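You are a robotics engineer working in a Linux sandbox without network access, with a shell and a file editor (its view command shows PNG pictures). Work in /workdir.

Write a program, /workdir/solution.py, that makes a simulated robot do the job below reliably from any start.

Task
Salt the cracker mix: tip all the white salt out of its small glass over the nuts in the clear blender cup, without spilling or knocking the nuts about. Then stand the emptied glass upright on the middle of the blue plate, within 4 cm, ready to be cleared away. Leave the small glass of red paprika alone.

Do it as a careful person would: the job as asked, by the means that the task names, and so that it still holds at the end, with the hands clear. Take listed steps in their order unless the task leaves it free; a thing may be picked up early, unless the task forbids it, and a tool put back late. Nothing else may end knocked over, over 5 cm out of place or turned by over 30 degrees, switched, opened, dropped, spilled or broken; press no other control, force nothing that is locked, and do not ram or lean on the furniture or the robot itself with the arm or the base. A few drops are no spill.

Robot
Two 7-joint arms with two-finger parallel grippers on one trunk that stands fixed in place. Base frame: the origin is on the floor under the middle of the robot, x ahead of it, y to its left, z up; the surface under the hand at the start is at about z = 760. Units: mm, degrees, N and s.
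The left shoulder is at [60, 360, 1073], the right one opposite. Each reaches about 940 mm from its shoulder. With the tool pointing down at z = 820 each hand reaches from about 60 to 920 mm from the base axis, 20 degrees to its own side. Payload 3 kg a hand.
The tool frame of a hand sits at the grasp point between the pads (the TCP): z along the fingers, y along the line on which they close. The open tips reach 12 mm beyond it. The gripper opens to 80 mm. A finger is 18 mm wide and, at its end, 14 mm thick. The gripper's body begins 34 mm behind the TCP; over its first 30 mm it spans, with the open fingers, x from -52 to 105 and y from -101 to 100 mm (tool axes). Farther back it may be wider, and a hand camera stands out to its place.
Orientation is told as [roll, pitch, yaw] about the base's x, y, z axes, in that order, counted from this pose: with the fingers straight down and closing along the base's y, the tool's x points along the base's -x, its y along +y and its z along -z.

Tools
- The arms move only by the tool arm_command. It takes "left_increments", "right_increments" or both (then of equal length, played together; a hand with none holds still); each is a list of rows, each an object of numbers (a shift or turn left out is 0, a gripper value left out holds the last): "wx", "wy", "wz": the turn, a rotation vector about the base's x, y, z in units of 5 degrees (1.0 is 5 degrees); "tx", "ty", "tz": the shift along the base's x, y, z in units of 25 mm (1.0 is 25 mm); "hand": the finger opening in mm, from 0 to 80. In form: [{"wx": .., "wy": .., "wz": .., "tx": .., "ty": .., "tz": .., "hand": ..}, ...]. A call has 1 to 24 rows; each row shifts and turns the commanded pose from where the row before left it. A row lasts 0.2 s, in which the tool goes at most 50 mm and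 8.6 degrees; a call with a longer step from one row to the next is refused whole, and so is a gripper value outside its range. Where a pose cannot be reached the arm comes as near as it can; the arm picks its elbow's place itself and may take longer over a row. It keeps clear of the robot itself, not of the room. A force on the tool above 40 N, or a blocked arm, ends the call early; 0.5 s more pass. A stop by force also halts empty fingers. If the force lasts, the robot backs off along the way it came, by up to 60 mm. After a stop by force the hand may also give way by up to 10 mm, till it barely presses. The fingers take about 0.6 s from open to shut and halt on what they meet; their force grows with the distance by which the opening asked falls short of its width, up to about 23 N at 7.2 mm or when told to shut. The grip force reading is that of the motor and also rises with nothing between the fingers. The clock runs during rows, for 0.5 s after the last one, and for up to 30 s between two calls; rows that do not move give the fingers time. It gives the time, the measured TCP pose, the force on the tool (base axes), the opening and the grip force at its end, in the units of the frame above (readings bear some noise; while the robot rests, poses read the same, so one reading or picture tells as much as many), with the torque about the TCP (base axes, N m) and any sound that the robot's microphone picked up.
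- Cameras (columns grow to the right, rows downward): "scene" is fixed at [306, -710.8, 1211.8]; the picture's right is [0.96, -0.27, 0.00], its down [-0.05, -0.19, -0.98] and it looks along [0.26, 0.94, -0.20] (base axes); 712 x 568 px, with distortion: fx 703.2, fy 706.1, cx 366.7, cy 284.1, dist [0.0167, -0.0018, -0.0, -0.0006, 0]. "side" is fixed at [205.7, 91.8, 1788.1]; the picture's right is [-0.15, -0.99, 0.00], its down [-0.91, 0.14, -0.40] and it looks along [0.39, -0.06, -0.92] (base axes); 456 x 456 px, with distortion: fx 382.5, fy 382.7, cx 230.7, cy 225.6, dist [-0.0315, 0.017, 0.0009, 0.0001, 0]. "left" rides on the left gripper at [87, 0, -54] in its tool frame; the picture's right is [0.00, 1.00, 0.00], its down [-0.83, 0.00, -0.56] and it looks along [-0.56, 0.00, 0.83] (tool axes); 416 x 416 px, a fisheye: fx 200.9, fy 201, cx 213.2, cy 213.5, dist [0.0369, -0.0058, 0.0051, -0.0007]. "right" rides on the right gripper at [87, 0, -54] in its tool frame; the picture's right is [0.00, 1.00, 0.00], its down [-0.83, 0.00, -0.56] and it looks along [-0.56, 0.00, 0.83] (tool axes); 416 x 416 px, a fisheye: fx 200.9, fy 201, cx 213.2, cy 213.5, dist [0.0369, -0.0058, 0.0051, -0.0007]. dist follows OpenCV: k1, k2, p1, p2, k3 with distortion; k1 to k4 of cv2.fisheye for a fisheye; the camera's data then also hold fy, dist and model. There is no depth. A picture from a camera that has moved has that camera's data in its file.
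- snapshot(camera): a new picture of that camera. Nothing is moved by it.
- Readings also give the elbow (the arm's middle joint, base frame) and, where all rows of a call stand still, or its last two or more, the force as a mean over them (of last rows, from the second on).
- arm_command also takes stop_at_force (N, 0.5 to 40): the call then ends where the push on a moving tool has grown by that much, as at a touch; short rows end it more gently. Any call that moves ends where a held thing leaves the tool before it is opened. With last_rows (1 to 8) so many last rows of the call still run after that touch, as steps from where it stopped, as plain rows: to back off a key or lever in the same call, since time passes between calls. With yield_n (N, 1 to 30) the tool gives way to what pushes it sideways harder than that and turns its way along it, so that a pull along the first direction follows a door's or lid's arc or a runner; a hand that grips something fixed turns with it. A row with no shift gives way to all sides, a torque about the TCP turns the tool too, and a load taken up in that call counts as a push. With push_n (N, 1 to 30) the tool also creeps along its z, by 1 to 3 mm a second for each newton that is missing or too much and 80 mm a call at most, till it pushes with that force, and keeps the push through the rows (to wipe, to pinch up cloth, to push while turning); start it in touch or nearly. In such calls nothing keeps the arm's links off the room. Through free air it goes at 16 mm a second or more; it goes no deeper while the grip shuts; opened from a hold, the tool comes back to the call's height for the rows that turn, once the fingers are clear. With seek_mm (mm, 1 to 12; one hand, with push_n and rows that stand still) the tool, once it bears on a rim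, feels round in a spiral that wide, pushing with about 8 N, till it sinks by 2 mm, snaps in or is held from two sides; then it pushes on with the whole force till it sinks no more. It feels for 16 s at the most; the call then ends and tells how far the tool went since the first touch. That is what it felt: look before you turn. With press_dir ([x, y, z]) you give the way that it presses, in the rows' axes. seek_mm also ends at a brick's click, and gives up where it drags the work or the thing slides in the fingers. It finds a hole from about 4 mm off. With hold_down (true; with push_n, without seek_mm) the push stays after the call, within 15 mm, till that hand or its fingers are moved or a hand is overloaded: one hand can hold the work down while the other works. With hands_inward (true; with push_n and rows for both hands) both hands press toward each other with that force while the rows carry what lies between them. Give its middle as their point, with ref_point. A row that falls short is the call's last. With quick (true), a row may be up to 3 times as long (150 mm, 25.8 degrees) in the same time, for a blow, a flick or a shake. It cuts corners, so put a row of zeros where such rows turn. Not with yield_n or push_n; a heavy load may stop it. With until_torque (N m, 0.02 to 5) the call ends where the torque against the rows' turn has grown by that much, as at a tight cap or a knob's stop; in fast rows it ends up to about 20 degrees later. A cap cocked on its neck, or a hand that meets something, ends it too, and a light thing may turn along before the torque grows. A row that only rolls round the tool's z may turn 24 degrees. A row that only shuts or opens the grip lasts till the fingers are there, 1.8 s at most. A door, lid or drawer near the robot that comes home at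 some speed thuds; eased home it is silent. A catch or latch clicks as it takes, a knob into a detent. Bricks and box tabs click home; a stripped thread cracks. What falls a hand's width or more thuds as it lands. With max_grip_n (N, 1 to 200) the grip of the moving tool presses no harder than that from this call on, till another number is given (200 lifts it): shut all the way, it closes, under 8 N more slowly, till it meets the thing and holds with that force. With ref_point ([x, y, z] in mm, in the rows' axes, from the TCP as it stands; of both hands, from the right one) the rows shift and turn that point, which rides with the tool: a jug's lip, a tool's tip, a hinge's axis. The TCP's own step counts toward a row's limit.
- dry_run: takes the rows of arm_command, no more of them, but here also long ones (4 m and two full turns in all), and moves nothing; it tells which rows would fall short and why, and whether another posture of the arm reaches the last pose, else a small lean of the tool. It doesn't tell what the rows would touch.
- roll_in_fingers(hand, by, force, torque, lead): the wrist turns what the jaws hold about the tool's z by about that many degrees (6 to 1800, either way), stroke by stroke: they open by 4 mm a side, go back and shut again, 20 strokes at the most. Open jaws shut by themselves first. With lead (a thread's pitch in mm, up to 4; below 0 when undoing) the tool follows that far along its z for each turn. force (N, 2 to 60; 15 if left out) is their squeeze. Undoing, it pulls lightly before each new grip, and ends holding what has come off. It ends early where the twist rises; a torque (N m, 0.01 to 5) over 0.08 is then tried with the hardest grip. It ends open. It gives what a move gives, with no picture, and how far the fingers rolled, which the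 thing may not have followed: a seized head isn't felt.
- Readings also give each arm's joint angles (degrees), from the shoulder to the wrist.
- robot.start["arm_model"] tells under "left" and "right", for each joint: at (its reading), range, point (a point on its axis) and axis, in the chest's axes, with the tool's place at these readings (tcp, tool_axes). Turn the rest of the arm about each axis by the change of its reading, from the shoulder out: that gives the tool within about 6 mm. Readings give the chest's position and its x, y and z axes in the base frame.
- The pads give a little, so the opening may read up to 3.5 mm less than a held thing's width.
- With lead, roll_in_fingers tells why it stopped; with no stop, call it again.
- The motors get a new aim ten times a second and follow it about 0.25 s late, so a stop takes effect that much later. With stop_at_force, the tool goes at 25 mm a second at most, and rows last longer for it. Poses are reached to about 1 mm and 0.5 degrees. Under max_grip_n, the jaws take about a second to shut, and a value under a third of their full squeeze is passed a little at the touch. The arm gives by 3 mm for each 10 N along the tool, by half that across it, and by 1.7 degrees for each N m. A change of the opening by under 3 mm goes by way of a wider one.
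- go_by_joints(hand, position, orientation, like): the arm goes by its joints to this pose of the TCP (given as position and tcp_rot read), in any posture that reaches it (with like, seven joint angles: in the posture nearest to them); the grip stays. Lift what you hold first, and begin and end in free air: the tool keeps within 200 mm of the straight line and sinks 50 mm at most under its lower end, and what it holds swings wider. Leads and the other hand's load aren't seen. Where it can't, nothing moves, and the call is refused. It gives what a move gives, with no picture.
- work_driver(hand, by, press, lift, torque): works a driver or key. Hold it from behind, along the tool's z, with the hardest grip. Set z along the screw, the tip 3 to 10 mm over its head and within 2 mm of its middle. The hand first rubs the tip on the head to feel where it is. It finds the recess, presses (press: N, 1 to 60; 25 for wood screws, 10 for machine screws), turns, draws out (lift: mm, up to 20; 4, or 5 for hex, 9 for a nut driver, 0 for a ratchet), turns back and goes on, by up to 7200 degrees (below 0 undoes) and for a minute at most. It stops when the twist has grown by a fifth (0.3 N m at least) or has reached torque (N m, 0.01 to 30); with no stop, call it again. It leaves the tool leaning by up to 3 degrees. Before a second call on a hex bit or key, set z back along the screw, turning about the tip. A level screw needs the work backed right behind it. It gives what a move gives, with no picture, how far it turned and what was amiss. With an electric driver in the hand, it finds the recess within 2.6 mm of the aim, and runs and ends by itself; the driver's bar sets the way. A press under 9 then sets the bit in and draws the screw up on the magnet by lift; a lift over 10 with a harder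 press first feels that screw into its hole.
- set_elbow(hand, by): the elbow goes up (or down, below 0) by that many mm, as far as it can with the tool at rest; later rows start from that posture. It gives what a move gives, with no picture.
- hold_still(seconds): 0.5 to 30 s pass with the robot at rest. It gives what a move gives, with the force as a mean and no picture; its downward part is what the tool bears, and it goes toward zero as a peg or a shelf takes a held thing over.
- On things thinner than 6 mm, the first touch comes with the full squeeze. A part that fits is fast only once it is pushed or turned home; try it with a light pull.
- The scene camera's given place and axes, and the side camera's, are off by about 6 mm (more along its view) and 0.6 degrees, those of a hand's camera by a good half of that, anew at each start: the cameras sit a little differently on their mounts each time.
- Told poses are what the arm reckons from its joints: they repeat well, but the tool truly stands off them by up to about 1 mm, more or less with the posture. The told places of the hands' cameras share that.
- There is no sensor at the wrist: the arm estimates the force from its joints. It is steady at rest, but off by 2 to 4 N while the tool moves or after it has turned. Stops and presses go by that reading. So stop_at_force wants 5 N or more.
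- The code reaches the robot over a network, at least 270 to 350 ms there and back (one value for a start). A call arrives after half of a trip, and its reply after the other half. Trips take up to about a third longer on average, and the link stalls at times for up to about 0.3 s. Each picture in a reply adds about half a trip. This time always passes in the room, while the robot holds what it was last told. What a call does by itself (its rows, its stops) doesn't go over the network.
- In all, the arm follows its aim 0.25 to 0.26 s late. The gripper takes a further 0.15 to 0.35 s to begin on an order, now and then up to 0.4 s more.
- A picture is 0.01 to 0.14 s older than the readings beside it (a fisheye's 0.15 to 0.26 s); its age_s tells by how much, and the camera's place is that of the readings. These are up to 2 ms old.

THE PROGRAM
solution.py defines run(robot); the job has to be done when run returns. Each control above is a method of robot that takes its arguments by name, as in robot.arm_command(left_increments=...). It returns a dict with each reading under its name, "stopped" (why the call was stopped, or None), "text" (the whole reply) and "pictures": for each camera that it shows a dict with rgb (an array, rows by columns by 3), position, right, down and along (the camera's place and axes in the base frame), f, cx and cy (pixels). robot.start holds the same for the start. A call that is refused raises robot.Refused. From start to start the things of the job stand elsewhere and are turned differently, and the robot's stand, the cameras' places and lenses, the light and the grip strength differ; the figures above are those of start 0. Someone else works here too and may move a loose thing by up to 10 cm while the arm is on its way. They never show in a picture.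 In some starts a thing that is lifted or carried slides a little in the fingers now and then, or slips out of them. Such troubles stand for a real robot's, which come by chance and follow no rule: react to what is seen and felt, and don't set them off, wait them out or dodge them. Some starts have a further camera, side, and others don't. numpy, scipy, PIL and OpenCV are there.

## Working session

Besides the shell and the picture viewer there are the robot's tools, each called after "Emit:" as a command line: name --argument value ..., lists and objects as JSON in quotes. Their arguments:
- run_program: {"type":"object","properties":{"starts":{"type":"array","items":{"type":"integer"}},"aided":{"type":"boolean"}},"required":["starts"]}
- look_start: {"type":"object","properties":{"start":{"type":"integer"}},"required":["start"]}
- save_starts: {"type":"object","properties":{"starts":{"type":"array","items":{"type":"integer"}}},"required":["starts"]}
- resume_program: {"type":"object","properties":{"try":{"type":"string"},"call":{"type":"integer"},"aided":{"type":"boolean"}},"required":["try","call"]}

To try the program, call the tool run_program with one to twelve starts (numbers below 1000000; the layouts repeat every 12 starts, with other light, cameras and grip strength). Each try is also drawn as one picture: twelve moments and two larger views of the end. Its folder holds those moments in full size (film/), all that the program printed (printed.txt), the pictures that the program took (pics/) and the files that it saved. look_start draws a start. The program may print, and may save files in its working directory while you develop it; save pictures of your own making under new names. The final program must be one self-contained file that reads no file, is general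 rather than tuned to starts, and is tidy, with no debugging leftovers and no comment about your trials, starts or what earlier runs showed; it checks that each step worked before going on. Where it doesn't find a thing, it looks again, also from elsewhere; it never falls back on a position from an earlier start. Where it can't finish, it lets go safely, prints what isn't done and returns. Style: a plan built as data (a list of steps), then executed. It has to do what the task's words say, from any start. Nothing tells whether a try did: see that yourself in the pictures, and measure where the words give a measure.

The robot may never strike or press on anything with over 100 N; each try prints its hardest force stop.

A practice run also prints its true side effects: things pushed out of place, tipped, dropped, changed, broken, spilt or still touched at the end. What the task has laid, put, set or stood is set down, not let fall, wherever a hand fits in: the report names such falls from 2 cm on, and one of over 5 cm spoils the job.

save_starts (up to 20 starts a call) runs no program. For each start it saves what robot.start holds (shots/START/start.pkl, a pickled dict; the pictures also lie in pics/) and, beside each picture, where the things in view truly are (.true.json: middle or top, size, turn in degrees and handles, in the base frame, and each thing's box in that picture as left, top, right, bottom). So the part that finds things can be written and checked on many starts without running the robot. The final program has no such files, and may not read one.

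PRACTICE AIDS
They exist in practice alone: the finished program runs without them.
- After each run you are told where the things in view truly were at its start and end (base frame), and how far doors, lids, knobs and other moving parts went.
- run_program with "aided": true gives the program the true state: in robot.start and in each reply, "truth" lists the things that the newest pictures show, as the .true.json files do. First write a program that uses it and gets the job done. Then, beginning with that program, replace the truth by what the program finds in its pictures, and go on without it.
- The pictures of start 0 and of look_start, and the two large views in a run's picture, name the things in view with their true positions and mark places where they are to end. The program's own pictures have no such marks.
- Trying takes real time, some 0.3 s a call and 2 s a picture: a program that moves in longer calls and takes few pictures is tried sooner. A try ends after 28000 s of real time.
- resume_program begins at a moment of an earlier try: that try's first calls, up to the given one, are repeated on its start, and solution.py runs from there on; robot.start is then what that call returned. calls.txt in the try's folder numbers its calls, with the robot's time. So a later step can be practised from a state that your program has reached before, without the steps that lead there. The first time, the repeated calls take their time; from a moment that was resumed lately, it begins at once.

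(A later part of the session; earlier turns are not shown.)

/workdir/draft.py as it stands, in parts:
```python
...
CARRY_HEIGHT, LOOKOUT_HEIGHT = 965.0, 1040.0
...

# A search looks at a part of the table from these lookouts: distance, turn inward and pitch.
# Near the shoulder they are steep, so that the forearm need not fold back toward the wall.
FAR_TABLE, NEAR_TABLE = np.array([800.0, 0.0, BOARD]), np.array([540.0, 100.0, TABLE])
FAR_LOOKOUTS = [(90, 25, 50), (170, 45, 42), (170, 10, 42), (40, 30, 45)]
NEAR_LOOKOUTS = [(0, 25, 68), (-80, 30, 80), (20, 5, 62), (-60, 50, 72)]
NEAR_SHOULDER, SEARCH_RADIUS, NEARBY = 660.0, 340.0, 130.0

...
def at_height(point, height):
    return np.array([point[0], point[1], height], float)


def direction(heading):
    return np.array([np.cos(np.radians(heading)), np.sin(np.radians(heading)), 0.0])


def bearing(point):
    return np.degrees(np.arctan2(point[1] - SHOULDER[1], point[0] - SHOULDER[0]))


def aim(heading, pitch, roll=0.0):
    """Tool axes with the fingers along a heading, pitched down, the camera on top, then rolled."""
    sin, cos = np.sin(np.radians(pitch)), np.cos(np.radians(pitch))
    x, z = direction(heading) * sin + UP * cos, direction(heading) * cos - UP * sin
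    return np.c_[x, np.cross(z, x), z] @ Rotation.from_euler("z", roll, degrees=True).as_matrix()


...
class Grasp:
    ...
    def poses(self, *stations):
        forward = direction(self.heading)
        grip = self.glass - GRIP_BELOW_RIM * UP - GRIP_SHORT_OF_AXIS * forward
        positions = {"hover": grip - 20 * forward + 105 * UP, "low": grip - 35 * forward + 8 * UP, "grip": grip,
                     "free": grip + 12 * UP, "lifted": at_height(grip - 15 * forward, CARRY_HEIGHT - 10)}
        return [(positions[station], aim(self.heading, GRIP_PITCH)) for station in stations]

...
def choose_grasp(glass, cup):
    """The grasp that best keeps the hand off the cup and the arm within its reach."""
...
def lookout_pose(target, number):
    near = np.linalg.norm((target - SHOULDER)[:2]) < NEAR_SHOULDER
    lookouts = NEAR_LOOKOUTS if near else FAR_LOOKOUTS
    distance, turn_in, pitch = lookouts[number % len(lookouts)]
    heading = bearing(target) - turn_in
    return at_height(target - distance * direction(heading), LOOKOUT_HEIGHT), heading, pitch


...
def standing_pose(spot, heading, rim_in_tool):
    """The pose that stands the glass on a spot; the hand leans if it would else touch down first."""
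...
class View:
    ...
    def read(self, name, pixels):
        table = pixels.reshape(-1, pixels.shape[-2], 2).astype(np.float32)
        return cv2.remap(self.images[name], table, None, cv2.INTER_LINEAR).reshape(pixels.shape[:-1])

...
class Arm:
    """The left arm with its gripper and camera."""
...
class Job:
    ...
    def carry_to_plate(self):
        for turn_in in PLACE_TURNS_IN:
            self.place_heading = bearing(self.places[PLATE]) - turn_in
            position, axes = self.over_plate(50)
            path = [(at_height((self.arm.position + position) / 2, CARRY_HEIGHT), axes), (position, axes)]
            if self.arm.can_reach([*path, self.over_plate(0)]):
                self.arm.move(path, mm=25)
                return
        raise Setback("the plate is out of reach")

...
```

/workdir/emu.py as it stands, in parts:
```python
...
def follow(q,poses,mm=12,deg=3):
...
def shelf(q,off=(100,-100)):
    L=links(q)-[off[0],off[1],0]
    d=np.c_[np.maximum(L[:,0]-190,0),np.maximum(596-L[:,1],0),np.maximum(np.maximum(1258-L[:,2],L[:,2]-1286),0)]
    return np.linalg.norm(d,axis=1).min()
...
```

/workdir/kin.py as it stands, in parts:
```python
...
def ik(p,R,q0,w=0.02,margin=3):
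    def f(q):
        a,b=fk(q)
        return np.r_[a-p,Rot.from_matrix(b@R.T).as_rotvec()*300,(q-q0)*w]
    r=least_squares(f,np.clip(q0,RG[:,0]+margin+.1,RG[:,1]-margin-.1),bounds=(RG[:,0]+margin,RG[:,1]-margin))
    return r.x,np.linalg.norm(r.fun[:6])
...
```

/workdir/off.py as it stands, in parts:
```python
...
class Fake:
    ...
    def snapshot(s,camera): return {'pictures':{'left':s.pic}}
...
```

```bash
cd /workdir && sed -i 's/if self.arm.can_reach(\[\*path, self.over_plate(0)\]):/if self.arm.can_reach([*path, self.over_plate(0), self.over_plate(110)]):/' draft.py && cat > scan6.py <<'E'
from emu import *
import draft as D, itertools
rim0=np.array([14*np.cos(np.radians(24))+1*np.sin(np.radians(24)),0,-14*np.sin(np.radians(24))+np.cos(np.radians(24))])
def rep(T,off):
    Q=T[:,:7]
    return 'sh %3.0f err %4.1f mg %3.0f q6 %3.0f q3 %3.0f..%3.0f'%(min(shelf(x,off) for x in Q[::2]),T[:,7].max(),np.minimum(Q-RG[:,0],RG[:,1]-Q).min(),Q[:,5].min(),Q[:,2].min(),Q[:,2].max())
q0=np.array([34, 42, -5, 83, 122, 20, 52.]);like=np.array(D.SIDE_GRIP_POSTURE,float)
cup=np.array([800,-100,888.])
for pl,off in (((540,100),(100,-100)),((445,280),(50,-100)),((477,379),(50,0)),((445,100),(50,-100)),((525,-162),(50,-100)),((640,100),(100,-100))):
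    P=np.array([*pl,780.]);print(pl);q=q0
    for n in range(4):
        p,h,pitch=D.lookout_pose(P,n);R=D.aim(h,pitch)
        q,T=follow(q,[(p,R)],mm=30,deg=7)
        hh=D.bearing(P)-38;o=D.standing_pose(D.at_height(P,816),hh,rim0);half=(D.at_height((p+o[0])/2,965),o[1])
        q2,T2=follow(q,[half,o],mm=25,deg=7)
        qj,e=kin.ik(p,R,like)
        g=D.choose_grasp(D.at_height(P,822),cup)
        q3,T3=follow(qj,g.poses('hover','low','grip','lifted'),mm=25,deg=7)
        print('  ',n,'rows',rep(T,off),'| place',rep(T2,off),'| joints',qj,round(e),round(shelf(qj,off)),'| grasp',rep(T3,off))
for pl in ((800,0),(731,79),(891,40),(848,-99),(792,-58),(798,-149)):
    P=np.array([*pl,844.]);print(pl);q=q0;off=(100,-100)
    for n in range(4):
        p,h,pitch=D.lookout_pose(P,n);R=D.aim(h,pitch)
        q,T=follow(q,[(p,D.aim(h,24))],mm=30,deg=7)
        qj,e=kin.ik(p,R,like)
        g=D.choose_grasp(P,P+[30,-110,44])
        q3,T3=follow(qj,g.poses('hover','low','grip','lifted'),mm=25,deg=7)
        print('  ',n,'rows',rep(T,off),'| joints',qj,round(e),round(shelf(qj,off)),'| grasp',rep(T3,off))
E
python3 scan6.py
```

```text
(540, 100)
   0 rows sh 132 err  0.1 mg   0 q6  14 q3 -19.. -4 | place sh 124 err  0.1 mg  12 q6  22 q3 -25..-16 | joints [-53. -26.  77. 133.  54.  45. 116.] 0 194 | grasp sh  32 err  0.1 mg  12 q6  19 q3  48.. 77
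   1 rows sh 131 err  0.2 mg   0 q6  34 q3 -20..-12 | place sh 150 err  0.1 mg   4 q6  28 q3 -19..-12 | joints [102.  53. -90. 109.  63.  74. 116.] 0 230 | grasp sh 203 err  0.1 mg   9 q6  54 q3 -91..-55
   2 rows sh 121 err  1.4 mg   0 q6  17 q3 -27..  7 | place sh 122 err  0.1 mg  16 q6  13 q3 -17..  1 | joints [-58. -65.  75. 140.  90.  65. 116.] 22 230 | grasp sh 230 err  0.0 mg  12 q6  62 q3  78..119
   3 rows sh 128 err  0.0 mg   0 q6  26 q3   7..  7 | place sh 139 err  0.1 mg   7 q6  27 q3   4..  9 | joints [ 73.   4. -43. 123.  24.  44. 116.] 0 150 | grasp sh 144 err  0.1 mg  10 q6  28 q3 -44..-36
(445, 280)
   0 rows sh 122 err  0.0 mg   0 q6  10 q3  -6.. 28 | place sh 123 err  0.1 mg   7 q6  27 q3  -6.. 24 | joints [-28. -42.  38. 159.  52.  47. 116.] 0 198 | grasp sh  83 err  0.1 mg   3 q6  32 q3  13.. 35
   1 rows sh 180 err  0.1 mg   0 q6  44 q3  36.. 59 | place sh 123 err  0.0 mg   6 q6  36 q3  29.. 55 | joints [-58. -45.  67. 140.  53.  64. 116.] 0 223 | grasp sh  14 err  0.1 mg   1 q6  46 q3  47.. 64
   2 rows sh 204 err  0.0 mg   0 q6  52 q3  53.. 56 | place sh 121 err  0.1 mg   2 q6  49 q3  51.. 65 | joints [-63. -96.  61. 164.  90.  92. 116.] 18 230 | grasp sh 230 err 30.1 mg   0 q6  88 q3  65..118
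   3 rows sh 224 err  0.0 mg   6 q6  59 q3  55.. 59 | place sh  86 err  0.0 mg   7 q6  53 q3  50.. 57 | joints [  5. -23.  10. 151.  26.  43. 115.] 0 129 | grasp sh  96 err  0.1 mg   5 q6  21 q3 -31..  7
(477, 379)
   0 rows sh 223 err  0.0 mg   0 q6  10 q3  -9.. 30 | place sh 181 err  0.1 mg  10 q6  27 q3   0.. 26 | joints [-46. -37.  41. 155.  52.  45. 116.] 0 270 | grasp sh 136 err  0.1 mg   7 q6  31 q3  18.. 39
   1 rows sh 274 err  0.2 mg   0 q6  43 q3  39.. 65 | place sh 175 err  0.1 mg   6 q6  35 q3  35.. 61 | joints [-78. -44.  71. 135.  54.  64. 116.] 0 300 | grasp sh  56 err  0.1 mg   5 q6  43 q3  50.. 72
   2 rows sh 298 err  0.0 mg   0 q6  50 q3  57.. 61 | place sh 159 err  0.1 mg   6 q6  45 q3  53.. 65 | joints [-77. -88.  63. 160.  90.  85. 116.] 17 283 | grasp sh 261 err  0.1 mg   1 q6  82 q3  67..117
   3 rows sh 297 err  0.0 mg   6 q6  56 q3  57.. 62 | place sh 136 err  0.0 mg  12 q6  49 q3  53.. 60 | joints [ -8. -18.   8. 147.  24.  42. 116.] 0 244 | grasp sh 179 err  0.1 mg   9 q6  22 q3 -27..  5
(445, 100)
   0 rows sh 118 err  0.1 mg   0 q6  13 q3  -7.. 25 | place sh 111 err  0.1 mg  11 q6  24 q3  -2.. 20 | joints [-19. -30.  51. 148.  52.  43. 116.] 0 169 | grasp sh 114 err  0.1 mg  13 q6  30 q3  29.. 48
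   1 rows sh 137 err  0.3 mg   0 q6  38 q3  35.. 67 | place sh 125 err  0.1 mg   7 q6  30 q3  36.. 62 | joints [-53. -44.  80. 127.  56.  66. 116.] 0 221 | grasp sh  48 err  0.1 mg   9 q6  31 q3  74..127
   2 rows sh 161 err  0.1 mg   0 q6  41 q3  58.. 63 | place sh  98 err  0.0 mg  11 q6  40 q3  55.. 61 | joints [-43. -77.  67. 153.  90.  75. 116.] 17 230 | grasp sh 230 err  0.1 mg  10 q6  72 q3  70..117
   3 rows sh 194 err  0.0 mg   5 q6  48 q3  61.. 69 | place sh  93 err  0.0 mg  21 q6  44 q3  51.. 67 | joints [ 24. -10.  12. 138.  24.  42. 116.] 0 122 | grasp sh 117 err  0.1 mg  11 q6  25 q3 -10.. 10
(525, -162)
   0 rows sh 154 err  0.0 mg  17 q6  17 q3  -4.. -1 | place sh 153 err  0.1 mg  34 q6  22 q3  -1..  2 | joints [ 40.   5.   6. 127.  57.  21. 103.] 0 146 | grasp sh 153 err  0.1 mg  32 q6  20 q3   8.. 11
   1 rows sh 143 err  0.1 mg  28 q6  27 q3  -9.. -3 | place sh 149 err  0.0 mg  49 q6  45 q3  -8..  0 | joints [ 29.   4.  -0. 125.  65.  48.  70.] 0 143 | grasp sh 147 err  0.0 mg  43 q6  37 q3   1..  9
   2 rows sh 119 err  0.0 mg  34 q6   5 q3  -7..  4 | place sh 127 err  0.0 mg  37 q6  12 q3  -2..  2 | joints [ 40.  -7.  12. 140. 101.   5.  76.] 0 121 | grasp sh 130 err  0.1 mg  38 q6   9 q3   7.. 12
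   3 rows sh 127 err  0.0 mg  28 q6   8 q3  -0..  3 | place sh 168 err  0.1 mg  43 q6  26 q3   2..  5 | joints [ 41.  12.   6. 118.  65.  23.  92.] 0 161 | grasp sh 165 err  0.0 mg  39 q6  23 q3   8.. 12
(640, 100)
   0 rows sh 171 err  0.1 mg   0 q6  15 q3 -44.. -4 | place sh 169 err  0.1 mg  10 q6  29 q3 -40..-26 | joints [ 94.  35. -80. 115.  60.  53. 116.] 0 217 | grasp sh 201 err  0.1 mg  12 q6  39 q3 -77..-44
   1 rows sh 187 err  0.2 mg   0 q6  45 q3 -62..-48 | place sh 198 err  0.0 mg   4 q6  41 q3 -61..-39 | joints [  80.   80. -101.   88.   90.   97.  116.] 9 230 | grasp sh 230 err  0.1 mg   5 q6  82 q3 -100..-66
   2 rows sh 222 err  0.0 mg   0 q6  53 q3 -92..-67 | place sh 221 err  0.0 mg  10 q6  48 q3 -90..-58 | joints [104.  58. -94. 125.  90.  59. 116.] 34 230 | grasp sh 230 err  0.0 mg  12 q6  56 q3 -92..-58
   3 rows sh 230 err  0.0 mg   4 q6  56 q3 -91..-79 | place sh 218 err  0.0 mg  26 q6  58 q3 -78..-55 | joints [ 43.  19. -19. 102.  26.  50. 116.] 0 176 | grasp sh 159 err  0.1 mg   9 q6  29 q3 -17.. -5
(800, 0)
   0 rows sh 171 err  0.0 mg  44 q6  22 q3  -7.. -5 | joints [ 35.  24. -14. 101.  54.  29. 110.] 0 180 | grasp sh 180 err  0.0 mg  19 q6  26 q3  -9..  7
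   1 rows sh 161 err  0.0 mg  59 q6  37 q3 -12.. -8 | joints [ 17.  23.  -9. 100.  64.  51.  78.] 0 157 | grasp sh 160 err  0.0 mg  41 q6  33 q3  -7..  5
   2 rows sh 154 err  0.1 mg  22 q6  18 q3 -11.. -6 | joints [ 31.  11.  -2. 120.  82.   5.  94.] 0 155 | grasp sh 160 err  0.1 mg  37 q6   8 q3  -0..  1
   3 rows sh 159 err  0.0 mg  32 q6  20 q3  -5.. -3 | joints [ 31.  32. -10.  90.  60.  32. 104.] 0 188 | grasp sh 179 err  0.0 mg  25 q6  28 q3  -6..  8
(731, 79)
   0 rows sh 154 err  0.0 mg  40 q6  22 q3  -9.. -5 | joints [ 29.   9.  -9. 122.  57.  22. 103.] 0 150 | grasp sh 154 err  0.0 mg  29 q6  22 q3  -6.. -0
   1 rows sh 145 err  0.0 mg  49 q6  39 q3 -16..-11 | joints [ 15.   8. -12. 120.  66.  49.  71.] 0 143 | grasp sh 146 err  0.0 mg  43 q6  39 q3 -11.. -2
   2 rows sh 132 err  0.1 mg  17 q6  21 q3 -15.. -6 | joints [ 28.  -2.  -1. 135.  98.   4.  78.] 0 132 | grasp sh 138 err  0.1 mg  42 q6   9 q3  -5.. -2
   3 rows sh 136 err  0.0 mg  26 q6  23 q3  -7.. -6 | joints [ 27.  16.  -7. 112.  66.  26.  93.] 0 160 | grasp sh 161 err  0.0 mg  38 q6  26 q3  -4..  1
(891, 40)
   0 rows sh 186 err  0.0 mg  45 q6  21 q3  -9.. -5 | joints [ 32.  37. -19.  82.  54.  36. 116.] 0 195 | grasp sh 193 err  0.1 mg  11 q6  30 q3 -15..  7
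   1 rows sh 168 err  0.0 mg  51 q6  37 q3 -13..-10 | joints [ 13.  35. -10.  83.  62.  53.  84.] 0 163 | grasp sh 165 err  0.1 mg  23 q6  32 q3  -8..  6
   2 rows sh 164 err  0.1 mg  29 q6  16 q3 -12.. -8 | joints [ 33.  21. -10. 108.  71.   9. 106.] 0 173 | grasp sh 175 err  0.1 mg  23 q6  11 q3  -6..  3
   3 rows sh 172 err  0.0 mg  39 q6  18 q3  -7.. -5 | joints [ 27.  46. -15.  68.  57.  39. 112.] 0 203 | grasp sh 193 err  0.1 mg  15 q6  31 q3 -11..  9
(848, -99)Traceback (most recent call last):
  File "/workdir/scan6.py", line 26, in <module>
    g=D.choose_grasp(P,P+[30,-110,44])
  File "/workdir/draft.py", line 186, in choose_grasp
    require(options, "the hand cannot get at the glass without touching the cup")
    ~~~~~~~^^^^^^^^^^^^^^^^^^^^^^^^^^^^^^^^^^^^^^^^^^^^^^^^^^^^^^^^^^^^^^^^^^^^^^
  File "/workdir/draft.py", line 83, in require
    raise Setback(complaint)
draft.Setback: the hand cannot get at the glass without touching the cup
```

```bash
cd /workdir && cat > scan7.py <<'E'
from emu import *
import draft as D, itertools
from multiprocessing import Pool
q0=np.array([34, 42, -5, 83, 122, 20, 52.]);like=np.array(D.SIDE_GRIP_POSTURE,float)
near=(((445,280),(50,-100)),((477,379),(50,0)),((443,100),(50,-100)),((640,100),(100,-100)),((525,-100),(50,-100)))
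def ev(a):
    dist,out,ti,pitch,z=a
    sh=[];mg=[];q6=[];q3=[]
    for pl,off in near:
        P=np.array([*pl,822.]);h=D.bearing(P)-ti
        p=D.at_height(P-dist*D.direction(h)+out*D.direction(D.bearing(P)),z);R=D.aim(h,pitch)
        v=R.T@(P-p)-[87,0,-54];down=np.degrees(np.arctan2(-v[0],v[2]));lat=np.degrees(np.arctan2(v[1],np.hypot(v[0],v[2])))
        if not 0<down<46 or abs(lat)>30: return None
        q,T=follow(q0,[(p,R)],mm=70,deg=14)
        sh.append(shelf(q,off));mg.append(np.minimum(q-RG[:,0],RG[:,1]-q).min());q6.append(q[5]);q3.append(abs(q[2]))
        if sh[-1]<108 or mg[-1]<6 or q6[-1]<15:return None
    return a,round(min(sh)),round(min(mg)),round(min(q6)),round(max(q3)),round(down),round(lat),round(np.degrees(np.arctan2(z+95-822,np.hypot(*(P-p-R@[87,0,-54])[:2]))))
A=list(itertools.product((0,40,80,120),(0,60,120),(30,45,60,75),(35,45,55,65),(1000,)))
with Pool(2) as pool:
    for r in pool.map(ev,A):
        if r:print(r)
E
OMP_NUM_THREADS=1 python3 scan7.py
```

```text
((0, 0, 75, 55, 1000), 112, 19, 49, 23, 43, 0, 82)
((0, 60, 45, 65, 1000), 114, 11, 29, 22, 45, 9, 69)
((0, 60, 60, 65, 1000), 116, 24, 38, 23, 43, 11, 70)
((0, 60, 75, 65, 1000), 121, 29, 47, 25, 40, 12, 71)
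((0, 120, 75, 65, 1000), 134, 33, 49, 27, 43, 23, 62)
((40, 60, 45, 55, 1000), 112, 16, 29, 20, 44, 9, 78)
((40, 60, 45, 65, 1000), 113, 14, 31, 22, 37, 9, 75)
((40, 60, 60, 55, 1000), 115, 22, 42, 24, 41, 11, 78)
((40, 60, 60, 65, 1000), 116, 23, 40, 24, 35, 11, 76)
((40, 60, 75, 55, 1000), 111, 30, 54, 27, 38, 12, 78)
((40, 60, 75, 65, 1000), 120, 29, 49, 26, 32, 12, 76)
((40, 120, 45, 65, 1000), 123, 12, 32, 24, 46, 17, 64)
((40, 120, 60, 65, 1000), 127, 25, 41, 27, 41, 21, 65)
((40, 120, 75, 55, 1000), 132, 41, 56, 27, 42, 23, 66)
((40, 120, 75, 65, 1000), 133, 36, 51, 28, 35, 23, 65)
((80, 60, 45, 55, 1000), 109, 13, 32, 21, 36, 9, 81)
((80, 60, 45, 65, 1000), 112, 14, 33, 22, 29, 9, 80)
((80, 120, 45, 55, 1000), 120, 23, 33, 23, 44, 17, 71)
((80, 120, 45, 65, 1000), 120, 15, 33, 24, 38, 17, 69)
((80, 120, 60, 55, 1000), 110, 32, 46, 27, 39, 21, 69)
((80, 120, 60, 65, 1000), 118, 28, 43, 28, 33, 21, 68)
((80, 120, 75, 55, 1000), 116, 42, 59, 29, 33, 23, 67)
((80, 120, 75, 65, 1000), 125, 39, 53, 30, 27, 24, 67)
((120, 120, 30, 55, 1000), 114, 11, 20, 17, 40, 12, 77)
((120, 120, 75, 65, 1000), 109, 41, 56, 32, 18, 24, 66)
```

```bash
cd /workdir && python3 - <<'E'
s=open('draft.py').read()
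def rep(a,b):
    global s
    assert s.count(a)==1,(s.count(a),a)
    s=s.replace(a,b)
rep('''# A search looks at a part of the table from these lookouts: distance, turn inward and pitch.
# Near the shoulder they are steep, so that the forearm need not fold back toward the wall.
''','''# A search looks from these lookouts: how far beyond and left of the target, turn inward and pitch.
# Near the shoulder they are steep, so that the forearm need not fold back toward the shelf.
''')
rep('''FAR_LOOKOUTS = [(90, 25, 50), (170, 45, 42), (170, 10, 42), (40, 30, 45)]
NEAR_LOOKOUTS = [(0, 25, 68), (-80, 30, 80), (20, 5, 62), (-60, 50, 72)]
''','''FAR_LOOKOUTS = [(-82, 38, 25, 50), (-120, 120, 45, 42), (-140, -20, 25, 42), (-35, 20, 30, 45)]
NEAR_LOOKOUTS = [(50, 30, 65, 65), (110, 75, 75, 62), (70, -50, 75, 65), (120, 20, 70, 66)]
''')
rep('''    distance, turn_in, pitch = lookouts[number % len(lookouts)]
    heading = bearing(target) - turn_in
    return at_height(target - distance * direction(heading), LOOKOUT_HEIGHT), heading, pitch
''','''    beyond, left, turn_in, pitch = lookouts[number % len(lookouts)]
    position = target + beyond * direction(bearing(target)) + left * direction(bearing(target) + 90)
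    return at_height(position, LOOKOUT_HEIGHT), bearing(target) - turn_in, pitch
''')
open('draft.py','w').write(s)
E
sed -i 's/((800,0),(731,79),(891,40),(848,-99),(792,-58),(798,-149))/((800,0),(731,79),(891,40),(878,-9),(792,-58),(848,-99))/; s/g=D.choose_grasp(P,P+\[30,-110,44\])/g=D.choose_grasp(P if pl[1]>-90 else P-[30,-60,0],P+[0,-200,44])/' scan6.py; python3 scan6.py
```

```text
(540, 100)
   0 rows sh 151 err  0.0 mg  32 q6  22 q3 -18.. -4 | place sh 146 err  0.0 mg  36 q6  41 q3 -17..-13 | joints [ 28.   7.  -8. 117.  32.  53.  88.] 0 147 | grasp sh 143 err  0.0 mg  30 q6  37 q3  -7.. -4
   1 rows sh 159 err  0.0 mg  37 q6  58 q3 -18..-18 | place sh 154 err  0.0 mg  36 q6  47 q3 -17.. -8 | joints [ 25.  21. -11.  97.  35.  66.  75.] 0 165 | grasp sh 145 err  0.0 mg  30 q6  42 q3 -10.. -2
   2 rows sh 161 err  0.0 mg  34 q6  56 q3 -17..-15 | place sh 151 err  0.0 mg  36 q6  39 q3 -14..-11 | joints [ 33.  11.  -5. 112.  31.  55.  86.] 0 156 | grasp sh 140 err  0.0 mg  30 q6  37 q3  -6.. -3
   3 rows sh 166 err  0.0 mg  34 q6  58 q3 -17..-16 | place sh 156 err  0.0 mg  36 q6  42 q3 -16.. -9 | joints [ 31.  20. -11.  99.  32.  60.  87.] 0 170 | grasp sh 145 err  0.1 mg  30 q6  38 q3 -10.. -4
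(445, 280)
   0 rows sh 113 err  0.0 mg  28 q6  21 q3 -17.. -5 | place sh  84 err  0.1 mg  11 q6  32 q3 -45..-19 | joints [  7. -18.  -6. 145.  30.  50.  86.] 0 129 | grasp sh 104 err  0.1 mg   5 q6  33 q3 -29.. -8
   1 rows sh 120 err  0.0 mg  33 q6  51 q3 -25..-20 | place sh 102 err  0.0 mg  11 q6  44 q3 -31..-25 | joints [ 12.  -4. -16. 129.  32.  59.  71.] 0 126 | grasp sh 107 err  0.1 mg   5 q6  40 q3 -26..-17
   2 rows sh 113 err  0.0 mg  32 q6  49 q3 -23..-14 | place sh  92 err  0.1 mg  11 q6  30 q3 -39..-16 | joints [ 15. -14.  -4. 142.  31.  50.  85.] 0 124 | grasp sh  97 err  0.1 mg   5 q6  33 q3 -28.. -5
   3 rows sh 119 err  0.0 mg  33 q6  50 q3 -19..-16 | place sh 116 err  0.0 mg  11 q6  37 q3 -32..-20 | joints [ 14.  -6. -11. 132.  29.  52.  84.] 0 131 | grasp sh 105 err  0.1 mg   5 q6  35 q3 -27..-12
(477, 379)
   0 rows sh 187 err  0.0 mg  29 q6  21 q3 -23.. -5 | place sh 159 err  0.1 mg  14 q6  32 q3 -48..-25 | joints [  1. -14. -14. 142.  28.  49.  87.] 0 180 | grasp sh 176 err  0.1 mg   9 q6  32 q3 -33..-15
   1 rows sh 168 err  0.0 mg  36 q6  51 q3 -31..-26 | place sh 157 err  0.0 mg  15 q6  44 q3 -34..-31 | joints [  6.   0. -24. 125.  33.  60.  71.] 0 170 | grasp sh 161 err  0.1 mg   9 q6  40 q3 -31..-24
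   2 rows sh 177 err  0.0 mg  31 q6  49 q3 -29..-21 | place sh 186 err  0.1 mg  15 q6  31 q3 -42..-22 | joints [  9. -10. -12. 137.  30.  50.  86.] 0 221 | grasp sh 173 err  0.1 mg   9 q6  32 q3 -33..-13
   3 rows sh 199 err  0.0 mg  32 q6  50 q3 -26..-23 | place sh 178 err  0.0 mg  15 q6  38 q3 -34..-26 | joints [  9.  -2. -20. 127.  29.  53.  84.] 0 200 | grasp sh 177 err  0.1 mg   9 q6  35 q3 -32..-20
(445, 100)
   0 rows sh 124 err  0.0 mg  32 q6  22 q3 -12.. -4 | place sh 120 err  0.0 mg  22 q6  39 q3 -19..-13 | joints [ 25.  -6.  -1. 133.  32.  50.  86.] 0 128 | grasp sh 124 err  0.1 mg  16 q6  37 q3  -9.. -1
   1 rows sh 133 err  0.0 mg  38 q6  54 q3 -16..-14 | place sh 138 err  0.0 mg  23 q6  47 q3 -15..-12 | joints [ 26.   8.  -7. 115.  33.  62.  73.] 0 147 | grasp sh 131 err  0.0 mg  16 q6  43 q3  -7.. -5
   2 rows sh 131 err  0.0 mg  34 q6  51 q3 -15.. -9 | place sh 125 err  0.0 mg  22 q6  37 q3 -18.. -9 | joints [ 31.  -2.   2. 128.  32.  52.  85.] 0 132 | grasp sh 123 err  0.0 mg  16 q6  37 q3  -9..  2
   3 rows sh 137 err  0.0 mg  34 q6  52 q3 -13..-10 | place sh 138 err  0.0 mg  23 q6  41 q3 -13..-11 | joints [ 30.   6.  -4. 118.  30.  54.  85.] 0 146 | grasp sh 130 err  0.1 mg  16 q6  38 q3  -8.. -3
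(525, -162)
   0 rows sh 154 err  0.0 mg  17 q6  17 q3  -4.. -1 | place sh 153 err  0.1 mg  34 q6  22 q3  -1..  2 | joints [ 40.   4.   6. 128.  57.  20. 103.] 0 145 | grasp sh 153 err  0.1 mg  32 q6  20 q3   8.. 11
   1 rows sh 143 err  0.1 mg  28 q6  27 q3  -9.. -3 | place sh 149 err  0.0 mg  49 q6  45 q3  -8..  0 | joints [ 29.   4.  -0. 125.  65.  48.  70.] 0 143 | grasp sh 147 err  0.0 mg  43 q6  37 q3   1..  9
   2 rows sh 125 err  0.0 mg  37 q6  15 q3  -7..  4 | place sh 135 err  0.1 mg  39 q6  19 q3  -2..  2 | joints [ 42.  -4.  12. 137.  89.  15.  79.] 0 127 | grasp sh 136 err  0.0 mg  40 q6  17 q3   5.. 11
   3 rows sh 135 err  0.0 mg  28 q6  17 q3  -0..  3 | place sh 167 err  0.1 mg  43 q6  26 q3   2..  5 | joints [ 41.  12.   6. 118.  65.  23.  92.] 0 161 | grasp sh 165 err  0.0 mg  39 q6  23 q3   8.. 12
(640, 100)
   0 rows sh 178 err  0.0 mg  31 q6  21 q3 -21.. -4 | place sh 162 err  0.0 mg  34 q6  43 q3 -19.. -7 | joints [ 29.  23. -14.  96.  35.  59.  89.] 0 171 | grasp sh 155 err  0.0 mg  33 q6  37 q3 -13.. -1
   1 rows sh 182 err  0.0 mg  35 q6  66 q3 -20..-18 | place sh 162 err  0.0 mg  41 q6  46 q3 -17.. -3 | joints [ 21.  40. -14.  69.  38.  76.  80.] 0 184 | grasp sh 154 err  0.0 mg  37 q6  41 q3 -13..  0
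   2 rows sh 187 err  0.0 mg  33 q6  64 q3 -18..-18 | place sh 167 err  0.0 mg  35 q6  40 q3 -17.. -6 | joints [ 33.  27. -12.  88.  34.  63.  88.] 0 182 | grasp sh 152 err  0.0 mg  34 q6  38 q3 -11.. -1
   3 rows sh 190 err  0.0 mg  30 q6  66 q3 -19..-19 | place sh 165 err  0.0 mg  32 q6  42 q3 -18.. -3 | joints [ 28.  38. -16.  71.  36.  70.  90.] 0 193 | grasp sh 155 err  0.1 mg  32 q6  38 q3 -15.. -1
(800, 0)
   0 rows sh 171 err  0.0 mg  44 q6  22 q3  -7.. -5 | joints [ 35.  24. -14. 101.  54.  29. 110.] 0 180 | grasp sh 180 err  0.0 mg  19 q6  26 q3  -9..  7
   1 rows sh 161 err  0.0 mg  59 q6  37 q3 -12.. -8 | joints [ 17.  23.  -8. 100.  64.  51.  78.] 0 158 | grasp sh 160 err  0.0 mg  41 q6  33 q3  -7..  5
   2 rows sh 158 err  0.0 mg  44 q6  26 q3 -10.. -4 | joints [ 31.  14.  -2. 115.  75.  16.  91.] 0 160 | grasp sh 165 err  0.0 mg  37 q6  18 q3  -0..  3
   3 rows sh 165 err  0.0 mg  49 q6  28 q3  -6.. -4 | joints [ 31.  32. -10.  90.  60.  32. 104.] 0 187 | grasp sh 179 err  0.0 mg  25 q6  28 q3  -6..  8
(731, 79)
   0 rows sh 154 err  0.0 mg  40 q6  22 q3  -9.. -5 | joints [ 28.   9.  -9. 122.  57.  22. 103.] 0 150 | grasp sh 154 err  0.0 mg  29 q6  22 q3  -6.. -0
   1 rows sh 145 err  0.0 mg  49 q6  39 q3 -16..-11 | joints [ 16.   9. -12. 120.  66.  49.  71.] 0 143 | grasp sh 146 err  0.0 mg  43 q6  39 q3 -11.. -2
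   2 rows sh 136 err  0.0 mg  38 q6  28 q3 -15.. -5 | joints [ 29.   0.  -1. 133.  86.  15.  81.] 0 136 | grasp sh 143 err  0.0 mg  42 q6  18 q3  -5.. -2
   3 rows sh 142 err  0.0 mg  43 q6  30 q3  -8.. -6 | joints [ 27.  16.  -7. 112.  66.  26.  93.] 0 160 | grasp sh 161 err  0.0 mg  38 q6  26 q3  -4..  1
(891, 40)
   0 rows sh 186 err  0.0 mg  45 q6  21 q3  -9.. -5 | joints [ 32.  37. -19.  83.  53.  36. 116.] 0 195 | grasp sh 193 err  0.1 mg  11 q6  30 q3 -15..  7
   1 rows sh 168 err  0.0 mg  51 q6  37 q3 -13..-10 | joints [ 13.  35. -10.  83.  62.  53.  84.] 0 163 | grasp sh 165 err  0.1 mg  23 q6  32 q3  -8..  6
   2 rows sh 166 err  0.0 mg  50 q6  25 q3 -12.. -6 | joints [ 30.  25.  -8. 101.  69.  20. 100.] 0 177 | grasp sh 179 err  0.1 mg  23 q6  21 q3  -5..  5
   3 rows sh 178 err  0.0 mg  42 q6  27 q3  -9.. -7 | joints [ 27.  46. -15.  68.  57.  39. 112.] 0 203 | grasp sh 193 err  0.1 mg  15 q6  31 q3 -11..  9
(878, -9)
   0 rows sh 188 err  0.0 mg  47 q6  21 q3  -8.. -5 | joints [ 37.  39. -22.  80.  55.  37. 116.] 0 203 | grasp sh 203 err  0.1 mg  10 q6  30 q3 -18..  4
   1 rows sh 173 err  0.0 mg  50 q6  37 q3 -12.. -9 | joints [15. 36. -9. 81. 62. 53. 85.] 0 169 | grasp sh 171 err  0.1 mg  20 q6  29 q3  -7..  8
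   2 rows sh 170 err  0.0 mg  51 q6  25 q3 -10.. -5 | joints [ 33.  26.  -7. 100.  67.  20. 101.] 0 181 | grasp sh 183 err  0.1 mg  20 q6  21 q3  -4..  7
   3 rows sh 183 err  0.0 mg  41 q6  26 q3  -8.. -5 | joints [ 30.  48. -15.  65.  56.  40. 114.] 0 208 | grasp sh 203 err  0.1 mg  13 q6  28 q3 -11.. 11
(792, -58)
   0 rows sh 184 err  0.0 mg  46 q6  22 q3  -5.. -5 | joints [ 38.  28. -14.  96.  53.  30. 112.] 0 187 | grasp sh 188 err  0.0 mg  16 q6  26 q3  -9..  9
   1 rows sh 167 err  0.0 mg  57 q6  36 q3 -10.. -6 | joints [19. 26. -7. 96. 63. 51. 80.] 0 164 | grasp sh 167 err  0.0 mg  36 q6  32 q3  -5..  8
   2 rows sh 165 err  0.0 mg  46 q6  25 q3  -8.. -2 | joints [ 34.  17.  -1. 111.  72.  17.  94.] 0 168 | grasp sh 172 err  0.0 mg  34 q6  18 q3   1..  6
   3 rows sh 172 err  0.0 mg  51 q6  27 q3  -4.. -2 | joints [ 35.  35. -10.  84.  58.  33. 106.] 0 196 | grasp sh 191 err  0.0 mg  22 q6  28 q3  -6.. 11
(848, -99)
   0 rows sh 196 err  0.0 mg  48 q6  22 q3  -5.. -4 | joints [ 46.  44. -30.  75.  61.  41. 116.] 0 218 | grasp sh 210 err  0.0 mg  13 q6  34 q3 -25.. -6
   1 rows sh 183 err  0.0 mg  48 q6  36 q3  -9.. -6 | joints [20. 39. -7. 77. 60. 54. 88.] 0 181 | grasp sh 182 err  0.0 mg  33 q6  31 q3  -5.. 10
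   2 rows sh 180 err  0.0 mg  51 q6  23 q3  -8.. -2 | joints [ 38.  28.  -6.  96.  65.  21. 103.] 0 187 | grasp sh 188 err  0.0 mg  25 q6  21 q3  -2..  9
   3 rows sh 189 err  0.0 mg  37 q6  25 q3  -6.. -2 | joints [ 36.  52. -18.  58.  57.  42. 116.] 0 221 | grasp sh 197 err  0.1 mg  13 q6  31 q3 -13..  7
```

```bash
cd /workdir && python3 - <<'E'
s=open('draft.py').read()
a='path = [(at_height((self.arm.position + position) / 2, CARRY_HEIGHT), axes), (position, axes)]'
assert a in s
s=s.replace(a,'''halfway = at_height((self.arm.position + position) / 2, CARRY_HEIGHT)
            path = [(halfway, self.arm.axes), (position, axes)]''')
open('draft.py','w').write(s)
E
cat > wrap.py <<'E'


# ---- temporary logging ----
import pickle
_LOG=[];_attempt=attempt;_run=run;_look=Arm.look;_goal=['start']
def _say(*a):
    with open('dbg.txt','a') as f: print(*a,file=f)
def attempt(job,goal,*actions):
    _goal[0]=goal
    ok=_attempt(job,goal,*actions);r=job.arm.reading
    _say('%-32s'%goal,'ok ' if ok else 'BAD','t',r['clock'],r['left_position'],'q',np.round(r['left_joint angles']).astype(int).tolist(),'w',r['left_grip_width'],(r['stopped'] or '')[:18],
              {k.name[:5]:np.round(v).astype(int).tolist() for k,v in job.places.items()})
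    return ok
def _lk(self,picture=None):
    if picture is None:
        r=self.robot.snapshot(camera='left');picture=r['pictures']['left']
    else: r=self.robot.start
    _LOG.append((_goal[0],'left',r,self.reading))
    return _look(self,picture)
Arm.look=_lk
class _Spy:
    def __init__(s,r): s._r=r
    def __getattr__(s,n):
        a=getattr(s._r,n)
        if n not in('arm_command','go_by_joints','hold_still','set_elbow'): return a
        def f(**k):
            r=a(**k)
            x=[l for l in r['text'].split('\n') if not l.startswith(('left','right','chest','clock','stopped'))]
            if x:_say('   NOTE',n,x)
            return r
        return f
def run(robot):
    try: _run(_Spy(robot))
    finally: pickle.dump(_LOG,open('log.pkl','wb'))
E
cat draft.py wrap.py > solution.py && python3 -c "import solution"
```

```text
(no output)
```

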